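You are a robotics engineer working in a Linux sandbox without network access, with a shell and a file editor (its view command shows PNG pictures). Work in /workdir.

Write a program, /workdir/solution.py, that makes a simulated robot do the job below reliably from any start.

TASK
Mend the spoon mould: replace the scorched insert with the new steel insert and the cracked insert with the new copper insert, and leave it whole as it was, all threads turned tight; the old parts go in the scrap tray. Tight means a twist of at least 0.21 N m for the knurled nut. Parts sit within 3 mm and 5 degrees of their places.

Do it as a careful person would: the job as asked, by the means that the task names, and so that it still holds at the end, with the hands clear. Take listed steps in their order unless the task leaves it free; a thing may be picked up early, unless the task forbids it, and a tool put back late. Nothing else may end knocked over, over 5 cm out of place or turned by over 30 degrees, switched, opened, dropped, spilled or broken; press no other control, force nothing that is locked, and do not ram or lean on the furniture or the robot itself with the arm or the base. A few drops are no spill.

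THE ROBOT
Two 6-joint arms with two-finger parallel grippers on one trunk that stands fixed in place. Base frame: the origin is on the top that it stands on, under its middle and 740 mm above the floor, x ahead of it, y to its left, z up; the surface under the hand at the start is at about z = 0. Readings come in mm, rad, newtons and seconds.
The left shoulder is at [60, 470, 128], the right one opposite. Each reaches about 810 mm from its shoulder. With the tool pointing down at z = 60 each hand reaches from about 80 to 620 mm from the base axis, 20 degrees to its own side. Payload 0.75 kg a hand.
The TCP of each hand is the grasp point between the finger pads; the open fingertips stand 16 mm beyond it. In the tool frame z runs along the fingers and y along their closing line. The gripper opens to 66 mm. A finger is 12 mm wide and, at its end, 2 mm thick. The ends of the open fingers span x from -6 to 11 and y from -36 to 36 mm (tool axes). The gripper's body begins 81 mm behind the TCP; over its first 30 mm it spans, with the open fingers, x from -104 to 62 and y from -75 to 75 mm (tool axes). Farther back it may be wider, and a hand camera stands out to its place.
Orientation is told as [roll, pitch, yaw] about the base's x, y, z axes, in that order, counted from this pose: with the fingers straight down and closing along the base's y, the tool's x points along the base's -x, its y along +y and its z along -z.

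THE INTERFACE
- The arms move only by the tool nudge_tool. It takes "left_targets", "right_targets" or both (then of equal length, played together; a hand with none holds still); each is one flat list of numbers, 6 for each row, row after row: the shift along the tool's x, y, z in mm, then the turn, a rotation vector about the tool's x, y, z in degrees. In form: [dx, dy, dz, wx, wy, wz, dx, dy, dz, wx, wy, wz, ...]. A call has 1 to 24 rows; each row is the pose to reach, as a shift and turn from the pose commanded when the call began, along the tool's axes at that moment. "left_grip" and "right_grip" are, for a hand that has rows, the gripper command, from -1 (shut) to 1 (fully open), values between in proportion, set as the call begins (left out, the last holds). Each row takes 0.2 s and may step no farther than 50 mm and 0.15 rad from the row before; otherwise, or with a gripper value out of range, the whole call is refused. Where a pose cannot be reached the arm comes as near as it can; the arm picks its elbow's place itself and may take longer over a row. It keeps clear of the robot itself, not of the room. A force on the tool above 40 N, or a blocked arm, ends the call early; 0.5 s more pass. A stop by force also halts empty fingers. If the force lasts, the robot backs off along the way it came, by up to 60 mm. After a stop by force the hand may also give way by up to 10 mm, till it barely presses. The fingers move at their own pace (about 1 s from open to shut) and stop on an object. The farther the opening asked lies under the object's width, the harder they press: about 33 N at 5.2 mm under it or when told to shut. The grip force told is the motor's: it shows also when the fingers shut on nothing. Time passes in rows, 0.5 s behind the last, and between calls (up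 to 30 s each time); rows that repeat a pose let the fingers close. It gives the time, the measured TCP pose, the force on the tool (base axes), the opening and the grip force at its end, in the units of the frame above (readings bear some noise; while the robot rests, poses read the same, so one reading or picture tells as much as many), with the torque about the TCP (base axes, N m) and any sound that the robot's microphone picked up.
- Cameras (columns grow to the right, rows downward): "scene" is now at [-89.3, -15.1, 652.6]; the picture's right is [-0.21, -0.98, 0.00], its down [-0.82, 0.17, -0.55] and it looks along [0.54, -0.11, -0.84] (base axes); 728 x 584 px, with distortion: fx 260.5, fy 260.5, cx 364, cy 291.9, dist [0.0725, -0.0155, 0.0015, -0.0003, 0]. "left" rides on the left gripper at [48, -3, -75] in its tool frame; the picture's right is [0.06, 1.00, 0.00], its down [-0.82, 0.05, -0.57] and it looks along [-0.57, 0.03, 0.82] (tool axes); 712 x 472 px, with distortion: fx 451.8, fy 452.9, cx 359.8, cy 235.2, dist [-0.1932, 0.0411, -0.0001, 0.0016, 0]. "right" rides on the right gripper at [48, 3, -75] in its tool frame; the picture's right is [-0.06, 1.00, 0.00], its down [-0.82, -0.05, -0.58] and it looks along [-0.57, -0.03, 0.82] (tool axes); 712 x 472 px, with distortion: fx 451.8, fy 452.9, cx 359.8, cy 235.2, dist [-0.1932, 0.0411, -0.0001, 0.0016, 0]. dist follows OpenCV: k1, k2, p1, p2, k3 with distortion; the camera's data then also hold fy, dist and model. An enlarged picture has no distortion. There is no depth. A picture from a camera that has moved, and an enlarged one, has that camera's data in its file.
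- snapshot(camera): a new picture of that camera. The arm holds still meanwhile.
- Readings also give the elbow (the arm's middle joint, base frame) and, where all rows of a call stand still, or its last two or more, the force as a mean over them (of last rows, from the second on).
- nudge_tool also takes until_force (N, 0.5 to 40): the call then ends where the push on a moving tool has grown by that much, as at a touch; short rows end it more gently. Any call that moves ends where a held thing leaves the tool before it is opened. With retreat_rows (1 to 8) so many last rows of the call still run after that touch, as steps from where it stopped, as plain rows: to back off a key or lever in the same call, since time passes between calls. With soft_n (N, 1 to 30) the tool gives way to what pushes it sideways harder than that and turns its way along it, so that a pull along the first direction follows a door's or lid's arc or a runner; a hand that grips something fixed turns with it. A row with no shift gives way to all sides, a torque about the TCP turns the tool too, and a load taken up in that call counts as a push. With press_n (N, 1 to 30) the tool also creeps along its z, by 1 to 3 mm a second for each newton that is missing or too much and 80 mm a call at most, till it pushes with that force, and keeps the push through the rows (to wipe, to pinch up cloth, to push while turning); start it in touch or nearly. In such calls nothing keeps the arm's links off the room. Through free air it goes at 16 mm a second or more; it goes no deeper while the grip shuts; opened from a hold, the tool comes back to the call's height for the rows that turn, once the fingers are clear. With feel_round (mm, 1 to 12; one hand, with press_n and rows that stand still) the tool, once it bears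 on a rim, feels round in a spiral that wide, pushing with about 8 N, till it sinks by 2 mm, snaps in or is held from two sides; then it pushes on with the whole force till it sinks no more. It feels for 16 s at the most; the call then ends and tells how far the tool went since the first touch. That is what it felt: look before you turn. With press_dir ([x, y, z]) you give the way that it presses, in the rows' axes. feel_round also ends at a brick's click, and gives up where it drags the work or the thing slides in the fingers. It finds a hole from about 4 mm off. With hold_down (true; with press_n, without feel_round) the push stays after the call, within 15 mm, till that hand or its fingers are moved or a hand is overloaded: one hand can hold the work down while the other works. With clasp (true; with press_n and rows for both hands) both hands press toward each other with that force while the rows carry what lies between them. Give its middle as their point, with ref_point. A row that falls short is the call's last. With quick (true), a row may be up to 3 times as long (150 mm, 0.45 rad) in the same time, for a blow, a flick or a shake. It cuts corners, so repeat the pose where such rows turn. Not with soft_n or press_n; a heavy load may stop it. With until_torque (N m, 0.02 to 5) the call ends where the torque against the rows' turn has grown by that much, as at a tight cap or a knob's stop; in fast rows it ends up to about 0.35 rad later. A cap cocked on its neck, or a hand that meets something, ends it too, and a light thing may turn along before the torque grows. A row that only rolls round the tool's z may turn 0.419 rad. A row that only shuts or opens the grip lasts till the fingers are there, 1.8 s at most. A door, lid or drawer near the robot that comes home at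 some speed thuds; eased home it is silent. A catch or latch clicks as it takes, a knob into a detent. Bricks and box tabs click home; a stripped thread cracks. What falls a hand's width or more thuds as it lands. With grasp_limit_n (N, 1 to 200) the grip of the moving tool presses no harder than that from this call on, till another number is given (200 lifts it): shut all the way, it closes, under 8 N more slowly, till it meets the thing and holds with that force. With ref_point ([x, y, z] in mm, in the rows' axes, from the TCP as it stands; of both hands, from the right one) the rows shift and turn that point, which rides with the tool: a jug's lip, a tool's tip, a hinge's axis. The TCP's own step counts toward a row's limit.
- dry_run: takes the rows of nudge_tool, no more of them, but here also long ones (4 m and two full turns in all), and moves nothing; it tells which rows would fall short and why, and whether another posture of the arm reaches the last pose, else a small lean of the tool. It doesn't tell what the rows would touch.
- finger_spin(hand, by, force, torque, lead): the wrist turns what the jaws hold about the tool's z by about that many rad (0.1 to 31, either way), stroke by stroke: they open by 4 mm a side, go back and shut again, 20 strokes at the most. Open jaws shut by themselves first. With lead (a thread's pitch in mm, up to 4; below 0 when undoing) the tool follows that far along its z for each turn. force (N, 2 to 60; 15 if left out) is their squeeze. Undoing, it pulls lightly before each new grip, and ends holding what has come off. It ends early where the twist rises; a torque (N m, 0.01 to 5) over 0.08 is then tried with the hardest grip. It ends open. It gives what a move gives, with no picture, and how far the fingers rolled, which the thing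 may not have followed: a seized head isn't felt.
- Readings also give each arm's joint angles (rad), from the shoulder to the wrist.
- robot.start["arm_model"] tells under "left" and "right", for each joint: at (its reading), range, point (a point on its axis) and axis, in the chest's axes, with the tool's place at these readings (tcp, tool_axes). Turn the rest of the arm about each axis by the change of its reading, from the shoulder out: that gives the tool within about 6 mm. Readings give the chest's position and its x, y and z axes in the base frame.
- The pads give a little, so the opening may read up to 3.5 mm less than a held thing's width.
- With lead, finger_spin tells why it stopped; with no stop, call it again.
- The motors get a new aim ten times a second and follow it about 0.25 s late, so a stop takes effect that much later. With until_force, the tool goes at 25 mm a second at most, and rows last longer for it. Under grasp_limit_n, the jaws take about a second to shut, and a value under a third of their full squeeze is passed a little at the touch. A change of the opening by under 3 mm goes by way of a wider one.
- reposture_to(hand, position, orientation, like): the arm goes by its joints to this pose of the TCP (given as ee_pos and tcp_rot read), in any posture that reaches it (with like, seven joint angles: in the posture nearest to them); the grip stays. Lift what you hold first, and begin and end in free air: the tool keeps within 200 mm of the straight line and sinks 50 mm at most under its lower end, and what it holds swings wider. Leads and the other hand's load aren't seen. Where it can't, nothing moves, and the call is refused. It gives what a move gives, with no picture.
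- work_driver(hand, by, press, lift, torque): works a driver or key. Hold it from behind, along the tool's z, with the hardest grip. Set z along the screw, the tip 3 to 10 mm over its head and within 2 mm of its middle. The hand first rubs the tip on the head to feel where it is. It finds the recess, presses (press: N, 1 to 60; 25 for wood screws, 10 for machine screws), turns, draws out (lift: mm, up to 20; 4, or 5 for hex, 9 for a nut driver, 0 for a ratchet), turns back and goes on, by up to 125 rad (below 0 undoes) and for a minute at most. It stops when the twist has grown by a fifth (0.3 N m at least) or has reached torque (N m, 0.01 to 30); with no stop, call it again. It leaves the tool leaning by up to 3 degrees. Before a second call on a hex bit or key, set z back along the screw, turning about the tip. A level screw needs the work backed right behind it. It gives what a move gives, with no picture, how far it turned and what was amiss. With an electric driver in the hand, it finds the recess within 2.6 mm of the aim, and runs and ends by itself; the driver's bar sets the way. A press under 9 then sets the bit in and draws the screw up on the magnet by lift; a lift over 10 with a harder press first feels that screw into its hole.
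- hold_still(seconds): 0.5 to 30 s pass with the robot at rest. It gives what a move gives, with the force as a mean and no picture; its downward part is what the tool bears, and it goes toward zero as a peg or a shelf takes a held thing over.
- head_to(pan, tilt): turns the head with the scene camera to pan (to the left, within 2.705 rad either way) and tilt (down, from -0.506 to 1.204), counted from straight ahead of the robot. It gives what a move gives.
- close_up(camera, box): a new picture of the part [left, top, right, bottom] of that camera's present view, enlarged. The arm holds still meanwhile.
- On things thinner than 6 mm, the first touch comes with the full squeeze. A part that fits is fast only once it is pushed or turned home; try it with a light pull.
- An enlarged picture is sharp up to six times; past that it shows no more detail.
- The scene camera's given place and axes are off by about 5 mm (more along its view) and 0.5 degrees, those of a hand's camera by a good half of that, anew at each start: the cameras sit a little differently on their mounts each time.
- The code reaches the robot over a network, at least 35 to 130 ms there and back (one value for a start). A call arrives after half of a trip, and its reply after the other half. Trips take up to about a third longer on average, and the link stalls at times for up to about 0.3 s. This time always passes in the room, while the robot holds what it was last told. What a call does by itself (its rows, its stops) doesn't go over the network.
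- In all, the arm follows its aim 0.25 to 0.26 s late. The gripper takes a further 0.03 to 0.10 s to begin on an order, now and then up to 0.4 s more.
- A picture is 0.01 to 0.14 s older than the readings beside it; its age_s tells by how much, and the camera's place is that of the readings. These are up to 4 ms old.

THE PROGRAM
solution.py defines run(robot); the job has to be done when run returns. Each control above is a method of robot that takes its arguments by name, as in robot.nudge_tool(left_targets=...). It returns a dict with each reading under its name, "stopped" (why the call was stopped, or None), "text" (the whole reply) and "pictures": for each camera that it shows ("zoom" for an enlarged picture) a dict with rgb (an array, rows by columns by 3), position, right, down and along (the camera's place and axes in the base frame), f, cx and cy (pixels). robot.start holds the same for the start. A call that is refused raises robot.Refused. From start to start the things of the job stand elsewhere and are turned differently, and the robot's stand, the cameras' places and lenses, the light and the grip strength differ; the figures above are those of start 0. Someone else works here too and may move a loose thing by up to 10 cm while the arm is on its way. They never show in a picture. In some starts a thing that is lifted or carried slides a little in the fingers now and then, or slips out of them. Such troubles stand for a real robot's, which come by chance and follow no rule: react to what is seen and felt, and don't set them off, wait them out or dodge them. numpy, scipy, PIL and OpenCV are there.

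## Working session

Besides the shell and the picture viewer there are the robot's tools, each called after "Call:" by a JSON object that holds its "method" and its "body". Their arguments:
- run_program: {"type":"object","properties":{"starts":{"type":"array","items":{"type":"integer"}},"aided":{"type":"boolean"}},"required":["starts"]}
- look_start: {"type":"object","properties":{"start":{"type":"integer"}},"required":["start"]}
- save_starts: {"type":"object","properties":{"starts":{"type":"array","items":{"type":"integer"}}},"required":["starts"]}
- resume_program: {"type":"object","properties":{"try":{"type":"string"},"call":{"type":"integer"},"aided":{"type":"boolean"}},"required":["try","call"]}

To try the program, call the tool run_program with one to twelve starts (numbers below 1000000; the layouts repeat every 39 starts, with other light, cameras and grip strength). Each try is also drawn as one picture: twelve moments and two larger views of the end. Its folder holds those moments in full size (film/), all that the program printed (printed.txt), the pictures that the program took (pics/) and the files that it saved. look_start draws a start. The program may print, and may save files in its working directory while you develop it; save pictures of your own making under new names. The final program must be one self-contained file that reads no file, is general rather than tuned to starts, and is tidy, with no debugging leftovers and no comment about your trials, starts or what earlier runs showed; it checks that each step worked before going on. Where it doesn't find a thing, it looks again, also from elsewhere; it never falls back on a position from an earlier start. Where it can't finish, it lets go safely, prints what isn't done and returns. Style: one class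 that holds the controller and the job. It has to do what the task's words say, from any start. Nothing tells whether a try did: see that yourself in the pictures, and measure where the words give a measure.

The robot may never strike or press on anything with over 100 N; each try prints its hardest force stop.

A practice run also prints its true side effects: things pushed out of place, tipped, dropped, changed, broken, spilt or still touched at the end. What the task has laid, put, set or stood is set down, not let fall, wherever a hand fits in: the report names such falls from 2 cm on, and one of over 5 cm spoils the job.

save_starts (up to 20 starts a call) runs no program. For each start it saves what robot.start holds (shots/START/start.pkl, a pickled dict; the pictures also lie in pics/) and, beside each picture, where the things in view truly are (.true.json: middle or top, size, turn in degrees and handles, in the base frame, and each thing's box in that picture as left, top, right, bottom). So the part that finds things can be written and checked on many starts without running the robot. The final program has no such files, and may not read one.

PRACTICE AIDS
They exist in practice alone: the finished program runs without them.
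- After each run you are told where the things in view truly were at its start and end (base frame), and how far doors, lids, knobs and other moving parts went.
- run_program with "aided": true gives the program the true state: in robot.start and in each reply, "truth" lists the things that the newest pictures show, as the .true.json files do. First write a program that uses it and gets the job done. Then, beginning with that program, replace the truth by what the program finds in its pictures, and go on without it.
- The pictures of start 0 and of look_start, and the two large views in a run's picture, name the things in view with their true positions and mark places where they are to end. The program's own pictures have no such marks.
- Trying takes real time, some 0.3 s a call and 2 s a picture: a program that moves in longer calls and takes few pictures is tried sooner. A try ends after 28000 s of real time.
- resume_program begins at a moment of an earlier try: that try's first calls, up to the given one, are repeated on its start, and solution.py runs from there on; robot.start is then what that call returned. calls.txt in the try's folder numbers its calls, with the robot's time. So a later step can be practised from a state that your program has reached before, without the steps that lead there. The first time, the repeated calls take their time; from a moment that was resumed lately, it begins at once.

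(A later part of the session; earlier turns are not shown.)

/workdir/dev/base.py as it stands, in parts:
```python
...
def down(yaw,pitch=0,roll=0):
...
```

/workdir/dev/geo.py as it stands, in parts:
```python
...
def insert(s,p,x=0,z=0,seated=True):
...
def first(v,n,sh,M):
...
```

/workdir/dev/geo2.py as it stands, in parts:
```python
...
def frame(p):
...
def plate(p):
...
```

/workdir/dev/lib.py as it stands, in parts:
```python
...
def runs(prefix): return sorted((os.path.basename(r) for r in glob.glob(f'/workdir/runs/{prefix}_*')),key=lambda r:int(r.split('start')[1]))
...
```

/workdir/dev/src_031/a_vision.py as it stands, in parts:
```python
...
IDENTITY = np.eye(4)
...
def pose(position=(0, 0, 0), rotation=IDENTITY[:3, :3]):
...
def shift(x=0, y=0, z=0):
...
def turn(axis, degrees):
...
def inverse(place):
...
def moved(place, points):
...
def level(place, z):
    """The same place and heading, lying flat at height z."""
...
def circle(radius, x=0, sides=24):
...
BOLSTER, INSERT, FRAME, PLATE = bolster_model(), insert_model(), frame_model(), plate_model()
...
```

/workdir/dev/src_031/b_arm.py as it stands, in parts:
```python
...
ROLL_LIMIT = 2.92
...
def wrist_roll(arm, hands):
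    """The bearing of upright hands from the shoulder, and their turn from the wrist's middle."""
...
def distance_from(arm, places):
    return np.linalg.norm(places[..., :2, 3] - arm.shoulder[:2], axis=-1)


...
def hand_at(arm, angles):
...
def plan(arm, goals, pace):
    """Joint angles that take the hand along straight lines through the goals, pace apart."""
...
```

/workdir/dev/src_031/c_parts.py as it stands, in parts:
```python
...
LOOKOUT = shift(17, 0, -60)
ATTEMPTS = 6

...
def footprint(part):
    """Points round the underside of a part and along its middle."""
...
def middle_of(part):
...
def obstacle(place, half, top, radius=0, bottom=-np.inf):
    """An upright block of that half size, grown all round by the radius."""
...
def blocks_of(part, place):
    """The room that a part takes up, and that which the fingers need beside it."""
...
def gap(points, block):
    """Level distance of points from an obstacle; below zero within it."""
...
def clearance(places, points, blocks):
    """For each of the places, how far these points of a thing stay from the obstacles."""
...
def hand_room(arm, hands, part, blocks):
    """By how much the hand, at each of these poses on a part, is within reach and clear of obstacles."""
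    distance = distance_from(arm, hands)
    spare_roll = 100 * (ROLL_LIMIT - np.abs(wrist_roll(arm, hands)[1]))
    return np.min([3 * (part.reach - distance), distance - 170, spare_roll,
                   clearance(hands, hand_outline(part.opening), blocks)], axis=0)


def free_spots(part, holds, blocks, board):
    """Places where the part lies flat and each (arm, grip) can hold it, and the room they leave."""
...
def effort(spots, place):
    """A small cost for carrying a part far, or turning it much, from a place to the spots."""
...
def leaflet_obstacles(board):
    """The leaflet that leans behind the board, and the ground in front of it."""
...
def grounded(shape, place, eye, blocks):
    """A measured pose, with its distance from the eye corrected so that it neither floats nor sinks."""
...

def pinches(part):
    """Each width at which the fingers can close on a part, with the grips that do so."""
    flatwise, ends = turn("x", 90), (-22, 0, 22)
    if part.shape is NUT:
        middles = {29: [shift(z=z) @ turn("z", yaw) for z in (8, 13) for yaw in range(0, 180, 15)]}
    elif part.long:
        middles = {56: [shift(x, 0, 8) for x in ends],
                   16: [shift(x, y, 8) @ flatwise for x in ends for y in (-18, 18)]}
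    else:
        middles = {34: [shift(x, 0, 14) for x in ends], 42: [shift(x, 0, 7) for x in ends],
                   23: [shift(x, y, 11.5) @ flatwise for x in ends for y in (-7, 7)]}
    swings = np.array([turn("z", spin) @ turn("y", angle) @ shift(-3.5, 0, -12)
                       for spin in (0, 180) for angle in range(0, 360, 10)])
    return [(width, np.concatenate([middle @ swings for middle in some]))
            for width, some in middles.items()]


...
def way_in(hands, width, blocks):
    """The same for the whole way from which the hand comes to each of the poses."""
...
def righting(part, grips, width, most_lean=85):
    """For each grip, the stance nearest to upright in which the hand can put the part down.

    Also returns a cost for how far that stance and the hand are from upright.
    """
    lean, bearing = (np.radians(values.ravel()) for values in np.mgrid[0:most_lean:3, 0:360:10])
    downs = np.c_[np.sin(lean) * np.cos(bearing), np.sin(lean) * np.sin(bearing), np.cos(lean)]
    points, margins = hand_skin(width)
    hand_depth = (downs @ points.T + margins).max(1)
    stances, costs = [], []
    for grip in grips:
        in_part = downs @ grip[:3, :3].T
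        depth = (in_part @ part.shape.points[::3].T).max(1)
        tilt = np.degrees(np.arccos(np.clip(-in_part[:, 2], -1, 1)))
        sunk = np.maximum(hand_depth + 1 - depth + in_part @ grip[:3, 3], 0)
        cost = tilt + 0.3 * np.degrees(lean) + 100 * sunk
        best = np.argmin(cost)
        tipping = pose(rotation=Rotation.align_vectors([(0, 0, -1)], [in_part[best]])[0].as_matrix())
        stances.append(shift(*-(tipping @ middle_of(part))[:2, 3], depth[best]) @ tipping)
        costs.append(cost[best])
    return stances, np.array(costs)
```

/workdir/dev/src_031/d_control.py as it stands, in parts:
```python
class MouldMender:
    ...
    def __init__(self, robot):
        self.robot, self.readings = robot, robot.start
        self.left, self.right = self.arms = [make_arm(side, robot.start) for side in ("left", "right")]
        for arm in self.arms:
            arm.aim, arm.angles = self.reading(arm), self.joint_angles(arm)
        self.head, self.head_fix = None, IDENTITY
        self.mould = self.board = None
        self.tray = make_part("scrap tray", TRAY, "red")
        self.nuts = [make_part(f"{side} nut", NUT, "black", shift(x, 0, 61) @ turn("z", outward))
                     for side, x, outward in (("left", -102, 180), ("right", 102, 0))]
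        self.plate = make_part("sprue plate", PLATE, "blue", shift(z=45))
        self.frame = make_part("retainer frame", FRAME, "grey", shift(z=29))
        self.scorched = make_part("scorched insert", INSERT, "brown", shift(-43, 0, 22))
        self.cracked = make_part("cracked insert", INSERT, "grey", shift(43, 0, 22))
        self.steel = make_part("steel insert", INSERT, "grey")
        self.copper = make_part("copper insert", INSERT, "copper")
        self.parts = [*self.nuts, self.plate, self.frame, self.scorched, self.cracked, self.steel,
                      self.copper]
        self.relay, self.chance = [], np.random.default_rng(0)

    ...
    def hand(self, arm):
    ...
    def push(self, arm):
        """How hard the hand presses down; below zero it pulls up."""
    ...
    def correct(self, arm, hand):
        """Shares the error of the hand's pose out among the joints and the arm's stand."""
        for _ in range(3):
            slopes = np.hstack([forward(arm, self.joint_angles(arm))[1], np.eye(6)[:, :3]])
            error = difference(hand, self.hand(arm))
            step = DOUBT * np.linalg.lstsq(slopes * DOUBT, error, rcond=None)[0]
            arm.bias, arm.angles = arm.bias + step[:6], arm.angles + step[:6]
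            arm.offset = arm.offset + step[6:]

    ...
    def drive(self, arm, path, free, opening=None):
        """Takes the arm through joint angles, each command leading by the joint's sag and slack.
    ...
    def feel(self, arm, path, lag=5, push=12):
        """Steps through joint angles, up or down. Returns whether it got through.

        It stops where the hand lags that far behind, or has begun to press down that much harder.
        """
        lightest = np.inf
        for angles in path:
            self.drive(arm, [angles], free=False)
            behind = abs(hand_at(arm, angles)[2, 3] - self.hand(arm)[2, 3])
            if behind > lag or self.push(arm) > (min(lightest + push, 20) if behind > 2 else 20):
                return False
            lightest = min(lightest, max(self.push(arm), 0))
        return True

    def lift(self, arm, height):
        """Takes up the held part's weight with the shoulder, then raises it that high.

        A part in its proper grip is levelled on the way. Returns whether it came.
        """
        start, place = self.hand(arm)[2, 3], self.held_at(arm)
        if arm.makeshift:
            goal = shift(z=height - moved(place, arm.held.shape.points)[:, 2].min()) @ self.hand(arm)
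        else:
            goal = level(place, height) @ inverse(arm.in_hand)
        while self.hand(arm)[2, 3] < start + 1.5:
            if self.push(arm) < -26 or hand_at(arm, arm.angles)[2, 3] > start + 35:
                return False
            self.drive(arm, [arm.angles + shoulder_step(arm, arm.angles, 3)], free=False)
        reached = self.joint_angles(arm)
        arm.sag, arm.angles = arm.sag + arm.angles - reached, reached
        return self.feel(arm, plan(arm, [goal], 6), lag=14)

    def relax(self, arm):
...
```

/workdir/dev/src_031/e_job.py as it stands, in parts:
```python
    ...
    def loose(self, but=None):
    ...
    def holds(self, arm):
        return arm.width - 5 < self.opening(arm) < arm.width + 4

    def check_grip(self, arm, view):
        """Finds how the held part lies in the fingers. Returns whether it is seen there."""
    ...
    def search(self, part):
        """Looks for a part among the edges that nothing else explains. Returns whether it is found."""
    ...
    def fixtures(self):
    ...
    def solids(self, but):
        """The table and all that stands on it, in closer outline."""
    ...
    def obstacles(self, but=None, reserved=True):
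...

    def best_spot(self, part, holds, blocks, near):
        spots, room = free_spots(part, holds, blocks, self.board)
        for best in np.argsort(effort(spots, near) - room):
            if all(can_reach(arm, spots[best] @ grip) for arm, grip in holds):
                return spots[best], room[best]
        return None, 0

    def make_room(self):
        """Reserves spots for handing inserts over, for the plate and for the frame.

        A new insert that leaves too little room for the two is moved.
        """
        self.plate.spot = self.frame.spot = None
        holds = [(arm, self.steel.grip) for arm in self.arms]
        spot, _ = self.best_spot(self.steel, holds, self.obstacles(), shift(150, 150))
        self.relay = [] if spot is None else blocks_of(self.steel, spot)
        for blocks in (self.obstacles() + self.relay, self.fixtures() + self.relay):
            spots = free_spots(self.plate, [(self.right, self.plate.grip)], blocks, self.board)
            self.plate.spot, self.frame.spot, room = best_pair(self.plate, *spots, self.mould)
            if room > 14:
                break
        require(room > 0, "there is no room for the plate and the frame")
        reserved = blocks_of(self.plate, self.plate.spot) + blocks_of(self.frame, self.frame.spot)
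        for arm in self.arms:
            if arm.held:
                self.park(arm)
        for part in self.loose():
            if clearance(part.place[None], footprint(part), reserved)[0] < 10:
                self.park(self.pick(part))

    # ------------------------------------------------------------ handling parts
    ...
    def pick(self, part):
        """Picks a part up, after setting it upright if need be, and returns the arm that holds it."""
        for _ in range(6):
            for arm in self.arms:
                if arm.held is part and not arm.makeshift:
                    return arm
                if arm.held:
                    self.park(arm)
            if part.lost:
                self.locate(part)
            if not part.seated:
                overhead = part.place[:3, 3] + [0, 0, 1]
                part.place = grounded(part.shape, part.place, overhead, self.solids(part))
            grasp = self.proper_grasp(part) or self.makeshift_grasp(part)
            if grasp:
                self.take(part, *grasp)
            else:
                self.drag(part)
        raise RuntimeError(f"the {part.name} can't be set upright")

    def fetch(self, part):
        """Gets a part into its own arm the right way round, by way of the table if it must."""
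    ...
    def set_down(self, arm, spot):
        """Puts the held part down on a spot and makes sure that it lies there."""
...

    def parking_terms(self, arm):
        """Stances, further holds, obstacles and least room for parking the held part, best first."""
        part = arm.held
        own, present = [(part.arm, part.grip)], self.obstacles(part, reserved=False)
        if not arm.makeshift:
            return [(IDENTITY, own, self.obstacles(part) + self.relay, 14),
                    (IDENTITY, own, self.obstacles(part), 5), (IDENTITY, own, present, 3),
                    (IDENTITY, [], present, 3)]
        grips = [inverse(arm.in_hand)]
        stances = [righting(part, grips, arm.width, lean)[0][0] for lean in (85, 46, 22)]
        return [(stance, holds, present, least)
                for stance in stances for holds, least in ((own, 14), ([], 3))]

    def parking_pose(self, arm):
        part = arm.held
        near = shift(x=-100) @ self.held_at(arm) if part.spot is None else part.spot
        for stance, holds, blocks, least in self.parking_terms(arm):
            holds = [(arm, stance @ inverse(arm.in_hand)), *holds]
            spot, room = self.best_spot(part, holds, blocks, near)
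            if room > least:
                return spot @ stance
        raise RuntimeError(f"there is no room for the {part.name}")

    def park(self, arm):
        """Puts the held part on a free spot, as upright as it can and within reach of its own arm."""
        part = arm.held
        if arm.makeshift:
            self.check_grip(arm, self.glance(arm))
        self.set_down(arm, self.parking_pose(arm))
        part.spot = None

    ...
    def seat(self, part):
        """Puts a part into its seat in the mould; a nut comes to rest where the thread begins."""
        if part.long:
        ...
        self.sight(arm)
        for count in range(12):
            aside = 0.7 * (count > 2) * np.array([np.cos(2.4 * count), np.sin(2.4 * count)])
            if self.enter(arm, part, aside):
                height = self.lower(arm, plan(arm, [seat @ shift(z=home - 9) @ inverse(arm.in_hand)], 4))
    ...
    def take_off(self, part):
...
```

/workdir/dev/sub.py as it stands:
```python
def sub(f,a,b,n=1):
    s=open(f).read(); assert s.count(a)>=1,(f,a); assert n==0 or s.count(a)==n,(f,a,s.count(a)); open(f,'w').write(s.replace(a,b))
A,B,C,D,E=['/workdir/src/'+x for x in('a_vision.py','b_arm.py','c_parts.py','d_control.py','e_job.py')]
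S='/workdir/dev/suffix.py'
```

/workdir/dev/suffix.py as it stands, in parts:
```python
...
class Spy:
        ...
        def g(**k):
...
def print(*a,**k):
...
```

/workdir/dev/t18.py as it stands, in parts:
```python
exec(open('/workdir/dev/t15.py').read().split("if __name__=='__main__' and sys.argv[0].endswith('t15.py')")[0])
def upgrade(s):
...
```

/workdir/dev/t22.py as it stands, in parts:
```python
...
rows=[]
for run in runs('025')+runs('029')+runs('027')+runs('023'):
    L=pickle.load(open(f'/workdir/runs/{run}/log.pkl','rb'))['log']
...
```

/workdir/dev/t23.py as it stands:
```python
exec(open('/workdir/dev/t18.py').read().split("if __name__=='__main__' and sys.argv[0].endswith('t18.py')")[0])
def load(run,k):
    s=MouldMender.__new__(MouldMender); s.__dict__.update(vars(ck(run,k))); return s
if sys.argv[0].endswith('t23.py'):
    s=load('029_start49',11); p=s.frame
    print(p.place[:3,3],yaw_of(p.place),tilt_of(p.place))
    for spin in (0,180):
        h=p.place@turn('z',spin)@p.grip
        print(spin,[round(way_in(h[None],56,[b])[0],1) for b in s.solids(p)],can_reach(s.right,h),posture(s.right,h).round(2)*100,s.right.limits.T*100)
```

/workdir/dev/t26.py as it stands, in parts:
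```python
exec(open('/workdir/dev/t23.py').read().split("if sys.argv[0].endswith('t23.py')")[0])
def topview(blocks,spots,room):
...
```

```bash
cd /workdir; sed -i "s/runs('025')+runs('029')+runs('027')+runs('023')/runs('025')+runs('029')+runs('031')/" dev/t22.py; python dev/t22.py | cut -c1-170; grep "PUT\|TAKE\|MOVED\|DROP\|PRINT" runs/031_start78/log.txt | sed -n '12,34p' | cut -c1-170
```

```text
029_start48 1059 right [63.4, -277.1, 19.1] 2.592 28.5 [0.3 0.4 4.3]
031_start78 407 right [139.6, 137.5, 100.8] 0.862 33.8 [ -2.  -15.8  -7.6]
031_start84 464 right [159.4, 50.6, 122.1] 1.054 41.8 [ -8.7 -14.   -3.4]
031_start86 944 left [285.1, 42.8, 83.3] 1.295 57.1 [-2.3  4.9  0. ]
0 0 0.7 109 [15.7 26.6 29.9 30. ] stops 0.0 dist [465.  571.8 625.9]
0 0.7 0.75 107 [15.2 26.8 29.  31.4] stops 0.0 dist [463.7 561.6 635.2]
0 0.75 0.8 108 [14.1 26.5 28.2 29. ] stops 0.0 dist [474.6 561.2 634.4]
0 0.8 0.9 394 [ 9.4 23.5 30.1 35.2] stops 1.0 dist [465.9 560.9 701.6]
0 0.9 1 773 [ 9.4 22.  27.  30.3] stops 0.0 dist [464.3 543.8 702.9]
0 1 1.1 1106 [ 7.  19.9 25.  28.6] stops 1.0 dist [469.9 526.8 685.6]
0 1.1 1.2 1989 [ 6.6 17.4 21.9 25.9] stops 0.0 dist [399.2 513.7 540.3]
0 1.2 1.4 2909 [ 5.8 16.  20.  26.5] stops 1.0 dist [368.5 494.7 645.2]
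0 1.4 1.7 2929 [ 3.8 13.2 17.6 20.2] stops 0.0 dist [351.3 453.8 501.2]
0 1.7 3 11278 [ 2.6  9.2 13.3 22.9] stops 1.0 dist [165.9 348.1 504.8]
1 0 0.7 3 [18.2 24.3 25.7 25.9] stops 0.0 dist [564.9 565.  566.4]
1 0.7 0.75 20 [14.8 22.9 28.1 29.1] stops 5.0 dist [563.3 565.1 577.5]
1 0.75 0.8 6 [16.7 24.2 27.8 28.2] stops 1.0 dist [562.6 576.  577.8]
1 0.8 0.9 19 [18.8 26.6 30.4 31.2] stops 2.0 dist [547.9 564.8 566.3]
1 0.9 1 8 [19.6 21.  22.5 22.6] stops 0.0 dist [491.7 493.7 495.1]
1 1 1.1 114 [11.1 23.4 25.7 26.7] stops 1.0 dist [490.  492.5 515. ]
1 1.1 1.2 54 [ 4.9 20.8 24.8 25.2] stops 0.0 dist [492.  499.8 513.4]
1 1.2 1.4 1102 [ 4.6 18.4 22.2 23.9] stops 0.0 dist [460.7 479.7 500.5]
1 1.4 1.7 2470 [ 3.6 14.9 18.9 20.6] stops 0.0 dist [397.1 450.  489.2]
1 1.7 3 2250 [ 2.3  9.5 15.7 17.9] stops 0.0 dist [209.7 361.8 478.9]
 271   410 p49 MOVED scorched insert [300.0, -94.0, 39.0] -80.0 -> [295.0, -276.0, 35.0] -80.0 tilt 33
 283   410 p61  TAKE scorched insert right makeshift 34 lean 3 air 6.9 tilt 33 [-3.   0.  26.1] [ 180.   30.  180.]
 305   459 p64  PUT scorched insert right [ 269.7   40.2    7.2] tilt 2 lean 27
 316   473 p66  TAKE scorched insert right proper tilt 1 [-3.  0. 27.] [ 180.    0.    0.]
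 337   504 p69  PUT scorched insert right [ 267.9 -420.3   10. ] tilt 0 lean 0
 349   515 p71  TAKE steel insert left proper tilt 0 [-3.  0. 27.] [ 180.    0.    0.]
 371   543 p74  PUT steel insert left [ 90.  90.   0.] tilt 0 lean 0
 384   563 p76  TAKE steel insert right proper tilt 1 [-3.  0. 27.] [ 180.    0.    0.]
 407   598 p79 PRINT While fitting the steel insert: the right arm was stopped in row 16 (right hand): the force on the tool passed its limit at 40 N (the readings are fr
 413   603 p79 PRINT While fitting the steel insert: the steel insert is stuck.
 432   612 p93  TAKE steel insert left makeshift 42 lean 27 air 10.4 tilt 177 [31.  -0.  -1.6] [   0.   30.  180.]
 452   660 p96  PUT steel insert left [ 300.    50.5   39.1] tilt 66 lean 84
 453   662 p96 DROP steel insert [-313.1 -110.1  111.2] [-177.2    4.6  138.6] over 31 of 50
 456   665 p96 PRINT While fitting the steel insert: dropped on purpose.
 473   672 p109  TAKE steel insert left makeshift 42 lean 29 air 9.0 tilt 179 [ 9.  -0.  -1.6] [   0.   30.  180.]
 503   739 p112  PUT steel insert left [ 297.    50.9   41.5] tilt 79 lean 72
 505   750 p112 PRINT While fitting the steel insert: the left hand has met something.
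 543   775 p122  PUT steel insert left [ 277.6   50.9   41.9] tilt 77 lean 72
 545   787 p122 DROP steel insert [-311.1   16.1  148.7] [ 43.3 -73.5 133.7] over 0 of 51
 548   791 p122 PRINT While fitting the steel insert: dropped on purpose.
 553   800 p123 MOVED copper insert [173.0, 105.0, 15.0] -111.0 -> [166.0, 104.0, 11.0] -111.0 tilt 0
 569   800 p139  TAKE steel insert left makeshift 23 lean 18 air 5.2 tilt 105 [ -1.4 -19.4  11.5] [-90.   0.  10.]
 590   885 p142  PUT steel insert left [ 274.    45.6   21.6] tilt 37 lean 54
```

```bash
cd /workdir; F='recognise\|find_mould\|RECOVER\|settle\|travel\|lift'; grep -v "$F" runs/031_start83/log.txt | awk '/===== 11/{f=1} f' | sed -n '1,32p' | cut -c1-200; grep "MOVED\|DROP\|PRINT" runs/031_start83/log.txt | head -14 | cut -c1-170
```

```text
 692  1090 p165 ===== 11 fitting the retainer frame real 2279
 695  1096 p167  TAKE retainer frame right proper tilt 0 [-3.   0.  19.5] [ 180.    0.    0.]
 697  1101 p168  observe retainer frame 0.74 [  63.6 -252.5   -6.5] [-0.2  0.2 -3.8] TRUE [  59.3 -252.1   -6. ] yaw -4 tilt 0
 699  1104 p169  observe retainer frame 0.71 [  63.8 -252.4   -7.2] [-0.1  0.  -3.8] TRUE [  59.3 -252.1   -6. ] yaw -4 tilt 0
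 707  1112 p169  feel True plan [  4.   8.  12.] got [  2.5   6.6  11.1] F [-14 -14 -14]
 708  1112 p170  grip ['0.72'] [ 1.2 -0.2  5.8] [-0.   2.1 -0.1] w 55.5 at [  67.7 -252.4    5. ] [ 0.3 -1.9 -3.5] TRUE [  62.2 -252.4    2. ] yaw -4 tilt 2
 709  1117 p170 DROP retainer frame [ 2.  -1.1 99. ] [-0.2 -0.6 -0. ] over 9 of 20
 712  1122 p170 PRINT While fitting the retainer frame: dropped on purpose.
 723  1130 p177  SEARCH retainer frame True pics 2 cpu 23 [-0.9 -0.9 31.1] [ 0.7  0.  -0.1] t1 TRUE [  0.   0.  29.] yaw 0 tilt 0
 731  1130 p185  TAKE retainer frame right proper tilt 1 [-3.   0.  19.5] [ 180.    0.    0.]
 733  1163 p186  sight right ['0.67'] fix [ 1.1 -0.7 -1.8] [ 1.3 -0.4 -0. ]
 733  1163 p186  observe retainer frame 0.69 [-0.4 -0.7 30.8] [ 0.6 -0.1 -0.3] TRUE [  0.   0.  29.] yaw 0 tilt 0
 735  1166 p187  sight right ['0.73'] fix [ 0.1  0.9  1.8] [-0.7  0.  -0.1]
 735  1166 p187  observe retainer frame 0.78 [ 0.2 -0.7 30.4] [ 0.3  0.2 -0.3] TRUE [  0.   0.  29.] yaw 0 tilt 0
 755  1184 p187  feel True plan [  5.8  11.7  17.5  23.3  29.2  35.   40.8  46.7  52.5  58.3  64.2] got [  6.   11.2  17.1  22.4  29.5  34.8  41.8  47.1  53.4  59.8  65.5] F [-13 -12 -13 -13 -11 -12 -
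 756  1184 p188  grip ['0.86'] [-0.1 -0.   1.2] [ 0.1 -0.5 -0.1] w 55.5 at [-0.9  0.3 97.5] [ 0.3  1.  -0.1] TRUE [  0.1   1.   97. ] yaw 0 tilt 0
 758  1185 p189  grip ['0.86'] [-0.2 -0.1  1.2] [ 0.1 -0.6 -0.1] w 55.5 at [ -0.5   0.5 102.7] [ 0.5  0.4  0.1] TRUE [   0.2    2.   102. ] yaw 0 tilt 0
 759  1185 p190  sight right ['0.86', '0.78', '0.80'] fix [ 0.3 -1.1  1.7] [-0.2 -0.   0.2] held [   0.6    0.8  104.4] [ 0.5  0.2  0.3] TRUE [   0.2    2.   102. ] yaw 0 tilt 0
 764  1190 p191  grip ['0.85'] [-0.2 -0.1  1.3] [ 0.  -0.6 -0.2] w 55.5 at [-0.5  0.5 86.8] [ 0.8  0.5  0. ] TRUE [-0.9  1.1 85. ] yaw -1 tilt 1
 765  1190 p192  sight right ['0.85', '0.77', '0.86'] fix [-1.2  0.4  0.6] [-0.2 -0.   0. ] held [-0.9 -0.7 87.4] [ 0.8  0.4  0. ] TRUE [-0.9  1.1 84. ] yaw -1 tilt 1
 770  1196 p192  feel False plan [-6. -9.] got [-3.6 -3.7] F [-1  6]
 771  1196 p193  grip ['0.88'] [-0.  -0.1  1.3] [ 0.1 -1.1 -0.2] w 55.5 at [-1.4  0.3 81.3] [ 0.3  0.5 -0.1] TRUE [-1.8  2.2 79. ] yaw -1 tilt 0
 775  1199 p193  feel True plan [ 2.2] got [ 3.8] F [-8]
 777  1200 p194  grip ['0.88'] [-0.  -0.1  1.3] [ 0.1 -1.1 -0.2] w 55.5 at [-0.3  1.  88.8] [ 0.8  0.9 -0.1] TRUE [-0.8  2.1 86. ] yaw -1 tilt 1
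 778  1200 p195  sight right ['0.88', '0.78', '0.85'] fix [-0.  -0.   0.4] [-0.1 -0.  -0.1] held [-0.2  0.9 89.2] [ 0.8  0.8 -0.2] TRUE [-0.8  2.1 86. ] yaw -1 tilt 1
 786  1209 p195  feel False plan [ -6.  -9. -12.] got [-3.9 -4.  -4. ] F [ 2  2  6]
 787  1209 p196  grip ['0.88'] [-0.  -0.1  1.2] [-0.1 -1.3 -0.1] w 55.5 at [-0.8  0.8 81.6] [ 0.5  0.4 -0.1] TRUE [-0.8  2.1 79. ] yaw -1 tilt 0
 790  1211 p196  feel True plan [ 5.4] got [ 6.2] F [-8]
 793  1213 p197  grip ['0.87'] [-0.  -0.1  1.3] [ 0.1 -1.3 -0.2] w 55.5 at [-0.5  0.7 89.6] [ 1.   1.2  0.1] TRUE [-0.8  2.1 85. ] yaw 0 tilt 1
 794  1213 p198  sight right ['0.87', '0.78', '0.86'] fix [-0.4  0.4  0.3] [-0.1 -0.   0. ] held [-0.9  0.3 89.8] [ 1.   1.1  0.1] TRUE [-0.8  2.1 85. ] yaw 0 tilt 1
 798  1218 p198  feel False plan [-6. -9.] got [-3.8 -3.8] F [ 0  6]
 799  1218 p199  grip ['0.88'] [-0.1 -0.1  1.2] [ 0.1 -1.4 -0.2] w 55.5 at [-0.4  0.1 81.9] [ 0.4  0.3 -0.1] TRUE [  0.2   2.   79. ] yaw -1 tilt 0
 176   301 p34 DROP sprue plate [ -2.5 -29.5 108.3] [ 0.5  0.4 -0.9] over 3 of 15
 179   305 p34 PRINT While taking off the sprue plate: dropped on purpose.
 184   313 p35 MOVED sprue plate [300.0, -137.0, 63.0] -85.0 -> [190.0, -133.0, 18.0] -91.0 tilt 148
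 203   352 p47 PRINT While taking off the sprue plate: the right hand has met something.
 253   442 p62 PRINT While taking off the sprue plate: the right arm was stopped in row 1 (right hand): the held thing left the tool; the commanded pose is now the measur
 308   528 p76 DROP sprue plate [   8.9 -164.3  221.9] [-126.2  -28.7   25.8] over 0 of 43
 311   531 p76 PRINT While taking off the sprue plate: dropped on purpose.
 317   542 p77 MOVED scrap tray [294.0, -356.0, 21.0] -89.0 -> [299.0, -388.0, 21.0] -85.0 tilt 0
 564   912 p134 DROP cracked insert [  51.2    2.7  102.3] [ 0.9  0.5  0.2] over 10 of 12
 567   916 p134 PRINT While scrapping the cracked insert: dropped on purpose.
 572   924 p135 MOVED cracked insert [304.0, -179.0, 39.0] -85.0 -> [308.0, -188.0, 46.0] -84.0 tilt 0
 709  1117 p170 DROP retainer frame [ 2.  -1.1 99. ] [-0.2 -0.6 -0. ] over 9 of 20
 712  1122 p170 PRINT While fitting the retainer frame: dropped on purpose.
 944  1330 p230 PRINT While fitting the retainer frame: the retainer frame does not go into its seat.
```

```bash
cd /workdir; cat > dev/t27.py <<'EOF'
import re,glob,sys,collections
for pre in sys.argv[1:]:
  for f in sorted(glob.glob(f'/workdir/runs/{pre}_*/log.txt')):
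    step=None; out=collections.OrderedDict()
    for l in open(f):
        m=re.search(r'===== (\d+) (.*) real',l)
        if m: step=int(m[1]); continue
        m=re.search(r"sight .* held \[([^\]]*)\] \[[^\]]*\] TRUE \[([^\]]*)\]",l)
        if m and step in (8,10,11,12,13,14):
            a,b=[[float(x) for x in g.split()] for g in m.groups()]
            out.setdefault(step,[]).append([a[i]-b[i] for i in range(3)])
    print(f.split('/')[3],' '.join('%d:%d'%(k,len(v)-1)+('(%.1f %.1f)'%tuple(sum(x[i] for x in v[1:])/max(1,len(v)-1) for i in (1,2)) if k in(11,12) else '') for k,v in out.items()))
EOF
python dev/t27.py 025 029 031
```

```text
025_start11 8:4 10:2 11:3(-1.0 3.6) 12:6(-0.9 4.2) 13:2 14:1
025_start12 8:3 10:1 11:24(-1.5 3.1) 12:4(-0.2 2.0) 13:1 14:1
025_start13 
025_start14 8:1 10:1 11:1(-1.2 2.0) 12:1(-0.6 2.3) 13:2 14:1
025_start15 8:2 10:13
025_start16 8:1 10:1 11:2(-0.6 3.4) 12:5(-0.3 2.4) 13:1 14:1
025_start17 8:1 10:1 11:3(-0.1 3.0) 12:2(0.0 2.9) 13:1 14:1
025_start19 8:1 10:1 11:1(-0.8 2.6) 12:9(-0.9 2.6) 13:1 14:1
025_start4 8:1 10:1 11:5(-0.5 1.9) 12:8(-0.0 1.4) 13:1 14:1
025_start6 8:3 10:1 11:2(-0.7 4.0) 12:2(0.9 3.3) 13:7 14:2
025_start7 8:2 10:1 11:4(-0.6 1.8) 12:1(-1.1 2.7) 13:10 14:1
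025_start8 8:1 10:1 11:2(-0.1 2.2) 12:1(0.2 3.2) 13:1 14:1
029_start39 
029_start40 8:1 10:1 11:1(-1.4 2.7) 12:1(-1.0 2.2) 13:1 14:1
029_start41 8:3 10:2 11:6(-0.7 3.3) 12:3(-0.2 3.3) 13:1 14:1
029_start42 8:1 10:1 11:1(0.1 2.0) 12:1(-0.1 2.2) 13:3 14:2
029_start44 8:2 10:1 11:1(0.3 1.6)
029_start46 8:1 10:1 11:2(-1.7 2.5) 12:3(-0.7 3.2) 13:2 14:1
029_start48 8:1 10:1 11:6(-1.0 2.6) 12:4(-1.0 2.4) 13:1 14:1
029_start49 8:1 10:1
029_start52 8:1 10:1 11:6(-1.1 4.2) 12:1(0.0 1.6) 13:4 14:1
029_start54 8:1 10:1 11:1(-0.9 2.9) 12:4(-0.5 2.3) 13:5 14:1
029_start57 
029_start58 8:9 10:1 11:1(-1.3 3.3) 12:2(-1.1 4.1) 13:1 14:1
031_start78 8:3 10:1 11:3(0.7 1.9) 12:1(-0.1 1.3) 13:3 14:1
031_start82 
031_start83 8:1 10:1 11:14(-1.4 4.1) 12:1(0.6 1.5) 13:5 14:1
031_start84 8:3 10:1 11:2(-0.7 4.4) 12:1(0.4 2.5) 13:4 14:1
031_start86 8:1 10:1 11:1(1.0 2.2) 12:2(0.8 3.4) 13:5 14:1
031_start88 8:1 10:1 11:2(-0.6 2.8) 12:1(-1.2 4.1) 13:1 14:1
031_start89 8:1 10:1 11:1(-0.8 3.0) 12:3(-0.2 2.0) 13:3 14:1
031_start90 8:1
031_start92 8:1 10:1 11:1(-0.7 2.7) 12:1(0.3 1.6) 13:2 14:1
031_start94 8:6 10:1 11:1(-0.7 2.4) 12:1(-0.5 2.0) 13:2 14:1
031_start95 
031_start96 8:2 10:1 11:1(-0.7 1.8) 12:2(-1.2 3.6) 13:2 14:2
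```

```bash
cd /workdir; cat > dev/p9.py <<'EOF'
import sys; sys.path.insert(0,'/workdir/dev')
from sub import *
sub(B,'''    return np.linalg.norm(places[..., :2, 3] - arm.shoulder[:2], axis=-1)
''','''    return np.linalg.norm(places[..., :2, 3] - (arm.shoulder + arm.offset)[:2], axis=-1)
''')
sub(C,'ATTEMPTS = 6','ATTEMPTS = 10')
sub(C,'''    spare_roll = 100 * (ROLL_LIMIT - np.abs(wrist_roll(arm, hands)[1]))
    return np.min([3 * (part.reach - distance), distance - 170, spare_roll,
''','''    spare_reach, spare_roll = part.reach - distance, ROLL_LIMIT - np.abs(wrist_roll(arm, hands)[1])
    return np.min([3 * spare_reach, 13 + spare_reach / 2, distance - 170, 100 * spare_roll,
''')
sub(C,'''def pinches(part):
''','''def tipping(down):
    """The least turn that makes a direction point straight down."""
    return pose(rotation=Rotation.align_vectors([(0, 0, -1)], [down])[0].as_matrix())


def at_rest(part, blocks):
    """A loose part's pose on what it lies on. An insert with nothing to lean on lies on a face."""
    place, middle = part.place, moved(part.place, middle_of(part)[:3, 3])
    points = moved(place, part.shape.points)
    ground = np.max([block.top * (gap(points, block) < 3) for block in blocks], axis=0)
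    if part.shape is INSERT and np.ptp(ground) == 0:
        faces = [(0, 0, -4), (0, 0, 4), (0, -4, 1), (0, 4, 1), (-4, 0, 1), (4, 0, 1)] @ place[:3, :3].T
        place = pose(middle) @ tipping(faces[np.argmin(faces[:, 2])]) @ pose(-middle) @ place
    return grounded(part.shape, place, place[:3, 3] + [0, 0, 1], blocks)


def pinches(part):
''')
sub(C,'''        tipping = pose(rotation=Rotation.align_vectors([(0, 0, -1)], [in_part[best]])[0].as_matrix())
        stances.append(shift(*-(tipping @ middle_of(part))[:2, 3], depth[best]) @ tipping)
''','''        tipped = tipping(in_part[best])
        stances.append(shift(*-(tipped @ middle_of(part))[:2, 3], depth[best]) @ tipped)
''')
sub(D,'''        lightest = np.inf
        for angles in path:
            self.drive(arm, [angles], free=False)
            behind = abs(hand_at(arm, angles)[2, 3] - self.hand(arm)[2, 3])
''','''        lightest, sense = np.inf, np.sign(hand_at(arm, path[-1])[2, 3] - self.hand(arm)[2, 3])
        for angles in path:
            self.drive(arm, [angles], free=False)
            behind = sense * (hand_at(arm, angles)[2, 3] - self.hand(arm)[2, 3])
''')
sub(D,'''        return self.feel(arm, plan(arm, [goal], 6), lag=14)
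''','''        return self.feel(arm, plan(arm, [goal], 6), lag=14) or self.push(arm) > -12
''')
sub(E,'''                overhead = part.place[:3, 3] + [0, 0, 1]
                part.place = grounded(part.shape, part.place, overhead, self.solids(part))
''','''                part.place = at_rest(part, self.solids(part))
''')
sub(E,'''    def best_spot(self, part, holds, blocks, near):
        spots, room = free_spots(part, holds, blocks, self.board)
        for best in np.argsort(effort(spots, near) - room):
''','''    def best_spot(self, part, holds, blocks, near, attraction=1):
        spots, room = free_spots(part, holds, blocks, self.board)
        for best in np.argsort(attraction * effort(spots, near) - room):
''')
s=open(E).read(); a=s.index('    def make_room(self):'); b=s.index('        for blocks in (self.obstacles() + self.relay')
s=s[:a]+'''    def reserve_relay(self, part):
        """Reserves a spot on the left that both arms reach, for handing a part over; a free one if any."""
        holds = [(arm, part.grip) for arm in self.arms]
        bars = [block for bar in self.loose(part) if bar.long for block in blocks_of(bar, bar.place)]
        for blocks in (self.obstacles(part), self.fixtures() + bars, self.fixtures()):
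            spot, room = self.best_spot(part, holds, blocks, shift(150, 150), attraction=5)
            if room > 8:
                break
        self.relay = [] if spot is None else blocks_of(part, spot)

    def clear(self, reserved, but=None):
        """Moves the parts that lie on reserved ground."""
        for part in self.loose(but):
            if clearance(part.place[None], footprint(part), reserved)[0] < 7:
                self.park(self.pick(part))

    def make_room(self):
        """Reserves spots for handing inserts over, for the plate and for the frame."""
        self.plate.spot = self.frame.spot = None
        self.reserve_relay(self.steel)
'''+s[b:]
open(E,'w').write(s)
sub(E,'''        reserved = blocks_of(self.plate, self.plate.spot) + blocks_of(self.frame, self.frame.spot)
        for arm in self.arms:
            if arm.held:
                self.park(arm)
        for part in self.loose():
            if clearance(part.place[None], footprint(part), reserved)[0] < 10:
                self.park(self.pick(part))
''','''        for arm in self.arms:
            if arm.held:
                self.park(arm)
        self.clear(blocks_of(self.plate, self.plate.spot) + blocks_of(self.frame, self.frame.spot))
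''')
sub(E,'''        for _ in range(3):
            arm = self.pick(part)
''','''        for _ in range(3):
            if distance_from(part.arm, part.place) > part.reach and not any(arm.held for arm in self.arms):
                self.reserve_relay(part)
                self.clear(self.relay, part)
            arm = self.pick(part)
''')
sub(E,'''                return arm
            self.park(arm)
        raise''','''                return arm
            self.park(arm, in_passing=True)
        raise''')
s=open(E).read(); a=s.index('    def parking_terms(self, arm):'); b=s.index('        grips = [inverse(arm.in_hand)]')
s=s[:a]+'''    def parking_terms(self, arm, in_passing):
        """Stances, further holds, obstacles and least room for parking the held part, best first.

        A part that is to be taken again at once may lie on reserved ground.
        """
        part = arm.held
        own, present = [(part.arm, part.grip)], self.obstacles(part, reserved=False)
        if not arm.makeshift:
            planned = self.obstacles(part) + self.relay
            levels = [(present, 3)] if in_passing else [(planned, 14), (planned, 3), (present, 3)]
            return [(IDENTITY, holds, blocks, least) for blocks, least in levels for holds in (own, [])]
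'''+s[b:]
open(E,'w').write(s)
sub(E,'def parking_pose(self, arm):','def parking_pose(self, arm, in_passing):')
sub(E,'in self.parking_terms(arm):','in self.parking_terms(arm, in_passing):')
sub(E,'def park(self, arm):','def park(self, arm, in_passing=False):')
sub(E,'self.set_down(arm, self.parking_pose(arm))','self.set_down(arm, self.parking_pose(arm, in_passing))')
sub(E,'''            aside = 0.7 * (count > 2) * np.array([np.cos(2.4 * count), np.sin(2.4 * count)])
''','''            aside = 0.5 * max(count - 2, 0) ** 0.5 * np.array([np.cos(2.4 * count), np.sin(2.4 * count)])
''')
EOF
python dev/p9.py; awk 'length>105 {print FILENAME": "FNR": "length": "$0}' src/*.py; python dev/build.py dev; sed -n 1,12p dev/lib.py | cut -c1-220; grep -n "def upgrade" -A8 dev/t18.py; cat dev/ck.py | cut -c1-200
```

```text
src/e_job.py: 287: 107:         """Reserves a spot on the left that both arms reach, for handing a part over; a free one if any."""
src/e_job.py: 448: 107:             if distance_from(part.arm, part.place) > part.reach and not any(arm.held for arm in self.arms):
import sys,pickle,json,glob,time,os
exec(''.join(open(f).read() for f in sorted(glob.glob('/workdir/src/[abc]_*.py'))))
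np.set_printoptions(suppress=True,precision=1,linewidth=220)
def loadpic(path):
    d=json.load(open(path.replace('.png','.json')));d['rgb']=cv2.imread(path)[:,:,::-1].copy();return make_view(d)
def pic(run,n): return loadpic(glob.glob(f'/workdir/runs/{run}/pics/{n:03d}_*.png')[0])
def draw(view,pieces,screens=(),img=None,col=(255,0,255),k=1):
    if img is None: img=cv2.resize(np.ascontiguousarray(view.rgb[:,:,::-1]),None,fx=k,fy=k,interpolation=cv2.INTER_CUBIC)
    P,_=visible_edges(pieces,view.pose[:3,3],screens)
    for u,v in (pixels_of(view,P)+.5)*k-.5:
        if 0<=u<img.shape[1]-1 and 0<=v<img.shape[0]-1: img[int(round(v)),int(round(u))]=col
    return img
2:def upgrade(s):
3-    s.chance=np.random.default_rng(0)
4-    for p in (s.tray,*s.parts): p.reach=535 if p.long else 570
5-    for a in s.arms:
6-        if not hasattr(a,'width'): a.width=0; a.makeshift=False
7-    for b in s.relay:
8-        if not hasattr(b,'bottom'): b.bottom=-np.inf
9-class Off(MouldMender):
10-    def views(s,near=None):
exec(open('/workdir/dev/lib.py').read())
import io
SH=dict(BOLSTER=BOLSTER,INSERT=INSERT,FRAME=FRAME,PLATE=PLATE,NUT=NUT,TRAY=TRAY,FINGERS=FINGERS,BOARD=BOARD,GRIPPER=GRIPPER)
class U(pickle.Unpickler):
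    def persistent_load(s,k): return SH[k]
def ck(run,k): return SimpleNamespace(**U(open(glob.glob(f'/workdir/runs/{run}/ck_{k:02d}_*.pkl')[0],'rb')).load())
```

```bash
cd /workdir; cat > dev/p10.py <<'EOF'
import sys; sys.path.insert(0,'/workdir/dev')
from sub import *
sub(E,'"""Reserves a spot on the left that both arms reach, for handing a part over; a free one if any."""','"""Reserves a spot that both arms reach, for handing a part over; a free one if there is any."""')
sub(E,'''            if distance_from(part.arm, part.place) > part.reach and not any(arm.held for arm in self.arms):
''','''            if distance_from(part.arm, part.place) > part.reach and not (self.left.held or self.right.held):
''')
sub(E,'''            if distance_from(part.arm, part.place) > part.reach and not (self.left.held or self.right.held):
''','''            hands_free = not any(arm.held for arm in self.arms)
            if hands_free and distance_from(part.arm, part.place) > part.reach:
''')
sub(E,'if room > 8:','if room > 10:')
sub(E,'reserved)[0] < 7:','reserved)[0] < 10:')
EOF
python dev/p10.py
cat > dev/t28.py <<'EOF'
"""room planning played through without the robot; args: seed count"""
exec(open('/workdir/dev/t23.py').read().split("if sys.argv[0].endswith('t23.py')")[0])
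class Sim(MouldMender):
    def review(s): pass
    def glance(s,a): return None
    def check_grip(s,a,v): return True
    def take(s,part,arm,grip,width=None):
        arm.makeshift=width is not None; arm.width=width or part.width
        h=(part.place@grip)[None]
        if not part.seated:
            a=way_in(h,arm.width,s.solids(part))[0]
            if a<1 or width: s.out.append('!%s%s air%.0f'%(part.name[:5],'M'*arm.makeshift,a))
        arm.held,arm.in_hand,arm.at=part,inverse(grip),part.place; part.seated=False
    def held_at(s,arm): return arm.at
    def drag(s,part): raise RuntimeError('DRAG '+part.name)
    def set_down(s,arm,spot):
        p=arm.held; r=min(clearance(spot[None],footprint(p),s.obstacles(p,False))[0],hand_room(arm,(spot@inverse(arm.in_hand))[None],p,s.obstacles(p,False))[0])
        s.out.append('%s%s(%d,%d)r%d'%(p.name.split()[p.long][:2],arm.side[0].upper(),*spot[:2,3],r)); s.least=min(s.least,r)
        p.place=shift(*s.rng.normal(0,2.5,2))@spot; arm.held=None
    def put(s,p):
        arm=s.fetch(p); arm.held=None; p.seated=True; p.place=s.mould@p.seat
def jolt(s,p,far):
    for _ in range(200):
        q=shift(*s.rng.uniform([120,-100],[440,250]))@turn('z',s.rng.uniform(0,360)) if far else shift(*np.array(circle(s.rng.uniform(50,95)))[s.rng.integers(24)])@level(p.place,0)
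        B=[b for b in s.solids(p) if b.top>7]+leaflet_obstacles(s.board)[1:]
        if clearance(q[None],footprint(p),B)[0]>(25 if far else 10) and q[0,3]>60 and min(distance_from(a,q) for a in s.arms)<540:
            p.place=shift(z=6*(gap(q[:3,3],obstacle(s.board,(310,95),6))<0))@q; return
seed,count=map(int,sys.argv[1:3]); R=runs('025')+runs('029')+runs('031'); rng=np.random.default_rng(seed)
for n in range(count):
    run=R[::-1][n] if seed==0 else R[rng.integers(len(R))]
    s=Sim.__new__(Sim); s.__dict__.update(vars(ck(run,1))); upgrade(s); s.out=[]; s.rng=rng; s.least=99; t=time.time()
    if seed: jolt(s,s.steel,1); jolt(s,s.copper,1)
    start='st%s co%s'%(s.steel.place[:2,3].round(),s.copper.place[:2,3].round())
    try:
        s.make_room()
        for p in (*s.nuts,s.plate,s.frame): s.take_off(p)
        for old,new in ((s.scorched,s.steel),(s.cracked,s.copper)):
            new.seat=old.seat; old.seated=False; old.place=s.tray.place
            if seed and rng.random()<.4: jolt(s,new,0); s.out.append('jolt')
            s.put(new)
        for p in (s.frame,s.plate,*s.nuts): s.put(p)
        res='ok'
    except Exception as e: res='FAIL %r'%e
    print(run,res,'least %d'%s.least,start,*s.out,'%.0fs'%(time.time()-t),flush=True)
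EOF
export OMP_NUM_THREADS=1 OPENBLAS_NUM_THREADS=1; (timeout 560 python dev/t28.py 0 36 > /tmp/t28_0.txt 2>&1 &) ; timeout 560 python dev/t28.py 1 40 > /tmp/t28_1.txt 2>&1; sleep 3; cut -c1-250 /tmp/t28_0.txt | head -14; cat /tmp/t28_[01].txt | awk '{print $2,$4}' | sort | uniq -c
```

```text
031_start96 ok least 21 st[135.  71.] co[336. 220.] leL(240,90)r27 riR(130,-280)r24 plR(130,-110)r21 frR(30,-210)r27 coL(140,70)r24 8s
031_start95 ok least 21 st[282. 128.] co[376. 224.] leL(110,170)r70 riR(120,-270)r33 plR(130,-100)r22 frR(30,-210)r25 stL(110,80)r21 !steel air-2 coL(110,80)r21 !coppe air-2 8s
031_start94 ok least 23 st[125. -23.] co[348. 128.] leL(230,80)r28 riR(260,-260)r29 plR(160,-250)r23 frR(50,-210)r30 !steel air-12 stL(150,-60)r29 coL(130,60)r26 10s
031_start92 ok least 25 st[198. -22.] co[186. 114.] leR(270,-270)r25 riR(360,-270)r26 plR(170,-210)r31 frR(60,-200)r25 coL(130,70)r31 10s
031_start90 ok least 25 st[222. 126.] co[348. 148.] leL(130,150)r28 riR(270,-230)r25 plR(140,-120)r42 frR(40,-210)r28 stL(130,60)r26 coL(170,60)r26 10s
031_start89 ok least 18 st[223. 113.] co[200.  10.] leR(280,40)r19 riR(230,-80)r18 plR(140,-160)r25 frR(40,-210)r27 stL(130,80)r20 7s
031_start88 ok least 17 st[213. -88.] co[318.  38.] leR(180,0)r29 riR(230,-240)r17 plR(130,-170)r20 frR(30,-210)r27 7s
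031_start86 ok least 19 st[293. 220.] co[164. -58.] leL(250,90)r32 riR(250,-170)r19 plR(160,-240)r27 frR(50,-210)r28 stL(150,70)r36 coL(150,-40)r30 10s
031_start84 ok least 25 st[300.  52.] co[351. 148.] leR(360,-30)r25 riR(360,-250)r26 plR(140,-150)r29 frR(40,-210)r28 coL(260,40)r25 10s
031_start83 ok least 21 st[277. 216.] co[395.  79.] leR(250,40)r28 riR(170,-300)r21 plR(160,-130)r25 frR(60,-210)r30 stL(150,70)r30 coL(160,60)r31 9s
031_start82 ok least 15 st[351. 199.] co[150. -78.] coR(110,-280)r16 leL(260,130)r28 riR(210,-190)r27 plR(20,-220)r20 frR(120,-110)r15 stL(140,70)r24 9s
031_start78 ok least 21 st[469. 117.] co[179.  87.] leR(170,-270)r38 riR(250,-310)r25 plR(130,-80)r21 frR(60,-220)r26 stL(270,30)r26 coL(250,30)r28 10s
029_start58 ok least 18 st[ 128. -163.] co[409. 144.] stR(10,-290)r24 leL(260,90)r26 riR(250,-250)r25 plR(170,-120)r25 frR(70,-190)r18 coL(170,60)r20 12s
029_start57 ok least 22 st[119.  68.] co[319. 221.] leL(230,90)r26 riR(110,-280)r25 plR(130,-110)r22 frR(20,-210)r27 !steel air-1 coL(130,80)r23 7s
      1 FAIL copper
      1 ok 13
      5 ok 15
      3 ok 16
      7 ok 17
     10 ok 18
      5 ok 19
      7 ok 20
     11 ok 21
      5 ok 22
      9 ok 23
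      2 ok 24
      9 ok 25
      1 ok 9
```

```bash
cd /workdir; grep -h FAIL /tmp/t28_[01].txt | cut -c1-300; grep -h "!" /tmp/t28_[01].txt | grep -o "![a-zA-Z]* air-\?[0-9]*" | sed 's/!.....//' | sort | uniq -c | sort -k2,2 | tr '\n' ';'; echo; grep -h "air-[5-9]\|air-1[0-9]" /tmp/t28_[01].txt | cut -c1-250;  grep -n "TAKE steel\|observe steel\|STOPPED" runs/031_start94/log.txt | cut -c1-200 | head
```

```text
029_start57 FAIL RuntimeError('DRAG copper insert') least 16 st[166. 151.] co[163. -84.] coR(120,-290)r16 leL(230,90)r26 riR(210,-30)r20 plR(130,-110)r22 frR(20,-210)r27 jolt stL(120,70)r27 !steel air-1 jolt 8s
      1  air-0;      2  air-1;      1  air-10;      1  air-11;      2  air-12;      1  air-13;      2  air-15;      1  air-16;      6  air-2;      1  air-3;      1  air-4;      1  air-5;      1  air-8;      1  air0;      2  air1;      1 M air5;      1 M air7;
031_start94 ok least 23 st[125. -23.] co[348. 128.] leL(230,80)r28 riR(260,-260)r29 plR(160,-250)r23 frR(50,-210)r30 !steel air-12 stL(150,-60)r29 coL(130,60)r26 10s
029_start41 ok least 17 st[133.  24.] co[319. 277.] leL(210,120)r29 riR(280,-200)r17 plR(130,-170)r32 frR(30,-220)r25 !steel air-5 coL(120,70)r23 !coppe air-8 8s
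025_start17 ok least 15 st[268. 120.] co[363. 216.] leL(120,160)r46 riR(110,-280)r25 plR(110,-110)r23 frR(20,-210)r15 stL(110,70)r16 !steel air-10 coL(110,70)r16 !coppe air-15 7s
025_start16 ok least 23 st[125. -23.] co[350. 129.] leL(230,80)r28 riR(260,-260)r29 plR(160,-250)r23 frR(50,-210)r30 !steel air-12 stL(150,-60)r29 coL(130,60)r26 10s
025_start14 ok least 23 st[368. 177.] co[188. -54.] leR(250,40)r23 riR(270,-290)r28 plR(160,-240)r31 frR(60,-180)r27 stL(160,50)r30 jolt !coppe air-16 9s
025_start4 ok least 18 st[247. 229.] co[125.   6.] leL(240,110)r25 riR(210,-200)r26 plR(20,-210)r27 frR(110,-170)r18 !coppe air-13 coL(60,130)r28 stL(130,60)r24 !coppe air-2 coL(150,60)r23 11s
025_start6 ok least 24 st[121.  28.] co[384. 161.] leR(250,20)r24 riR(360,-230)r25 plR(140,-160)r27 frR(40,-210)r28 !steel air-15 stR(140,70)r29 coL(150,70)r36 10s
025_start7 ok least 19 st[125.   6.] co[145. 200.] leR(360,-30)r26 riR(340,-210)r27 plR(120,-170)r19 frR(20,-210)r25 !steel air-11 jolt coL(130,80)r29 8s
222: 318   466 p67  TAKE steel insert left proper tilt 1 [ 3. -0. 27.] [ 180.    0.  180.]
225: 322   478 p68  observe steel insert 0.75 [ -65.2 -163.9   -5.1] [  0.5   0.4  60.3] TRUE [ -62.2 -163.1   -6. ] yaw 60 tilt 0
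226: 324   481 p69  observe steel insert 0.66 [ -64.3 -164.6   -5.2] [-0.   0.3 60.3] TRUE [ -62.2 -163.1   -6. ] yaw 60 tilt 0
236: 351   509 p72  observe steel insert 0.50 [ -24.7 -139.3   -4.9] [-1.1  0.4 15.2] TRUE [ -22.6 -137.4   -6. ] yaw 15 tilt 0
237: 351   509 p72  TAKE steel insert right proper tilt 1 [-3.  0. 27.] [ 180.    0.    0.]
240: 356   523 p73  observe steel insert 0.56 [ -20.5 -137.1   -6. ] [-0.6 -1.  16.1] TRUE [ -22.6 -137.4   -6. ] yaw 15 tilt 0
241: 358   525 p74  observe steel insert 0.63 [ -21.2 -136.6   -5.4] [-0.5 -0.7 16.2] TRUE [ -22.6 -137.4   -6. ] yaw 15 tilt 0
300: 484   629 p90  observe steel insert 0.64 [-43.    0.2  22.3] [ 0.4  0.2 -0.2] TRUE [-43.    0.2  22. ] yaw -1 tilt 0
421: 679   930 p140 STOPPED stopped in row 10 (right hand): the held thing left the tool; the commanded pose is now the measured one
660:1057  1451 p224 STOPPED stopped in row 13 (right hand): the torque grew by the amount asked; the commanded pose is now the measured one
```

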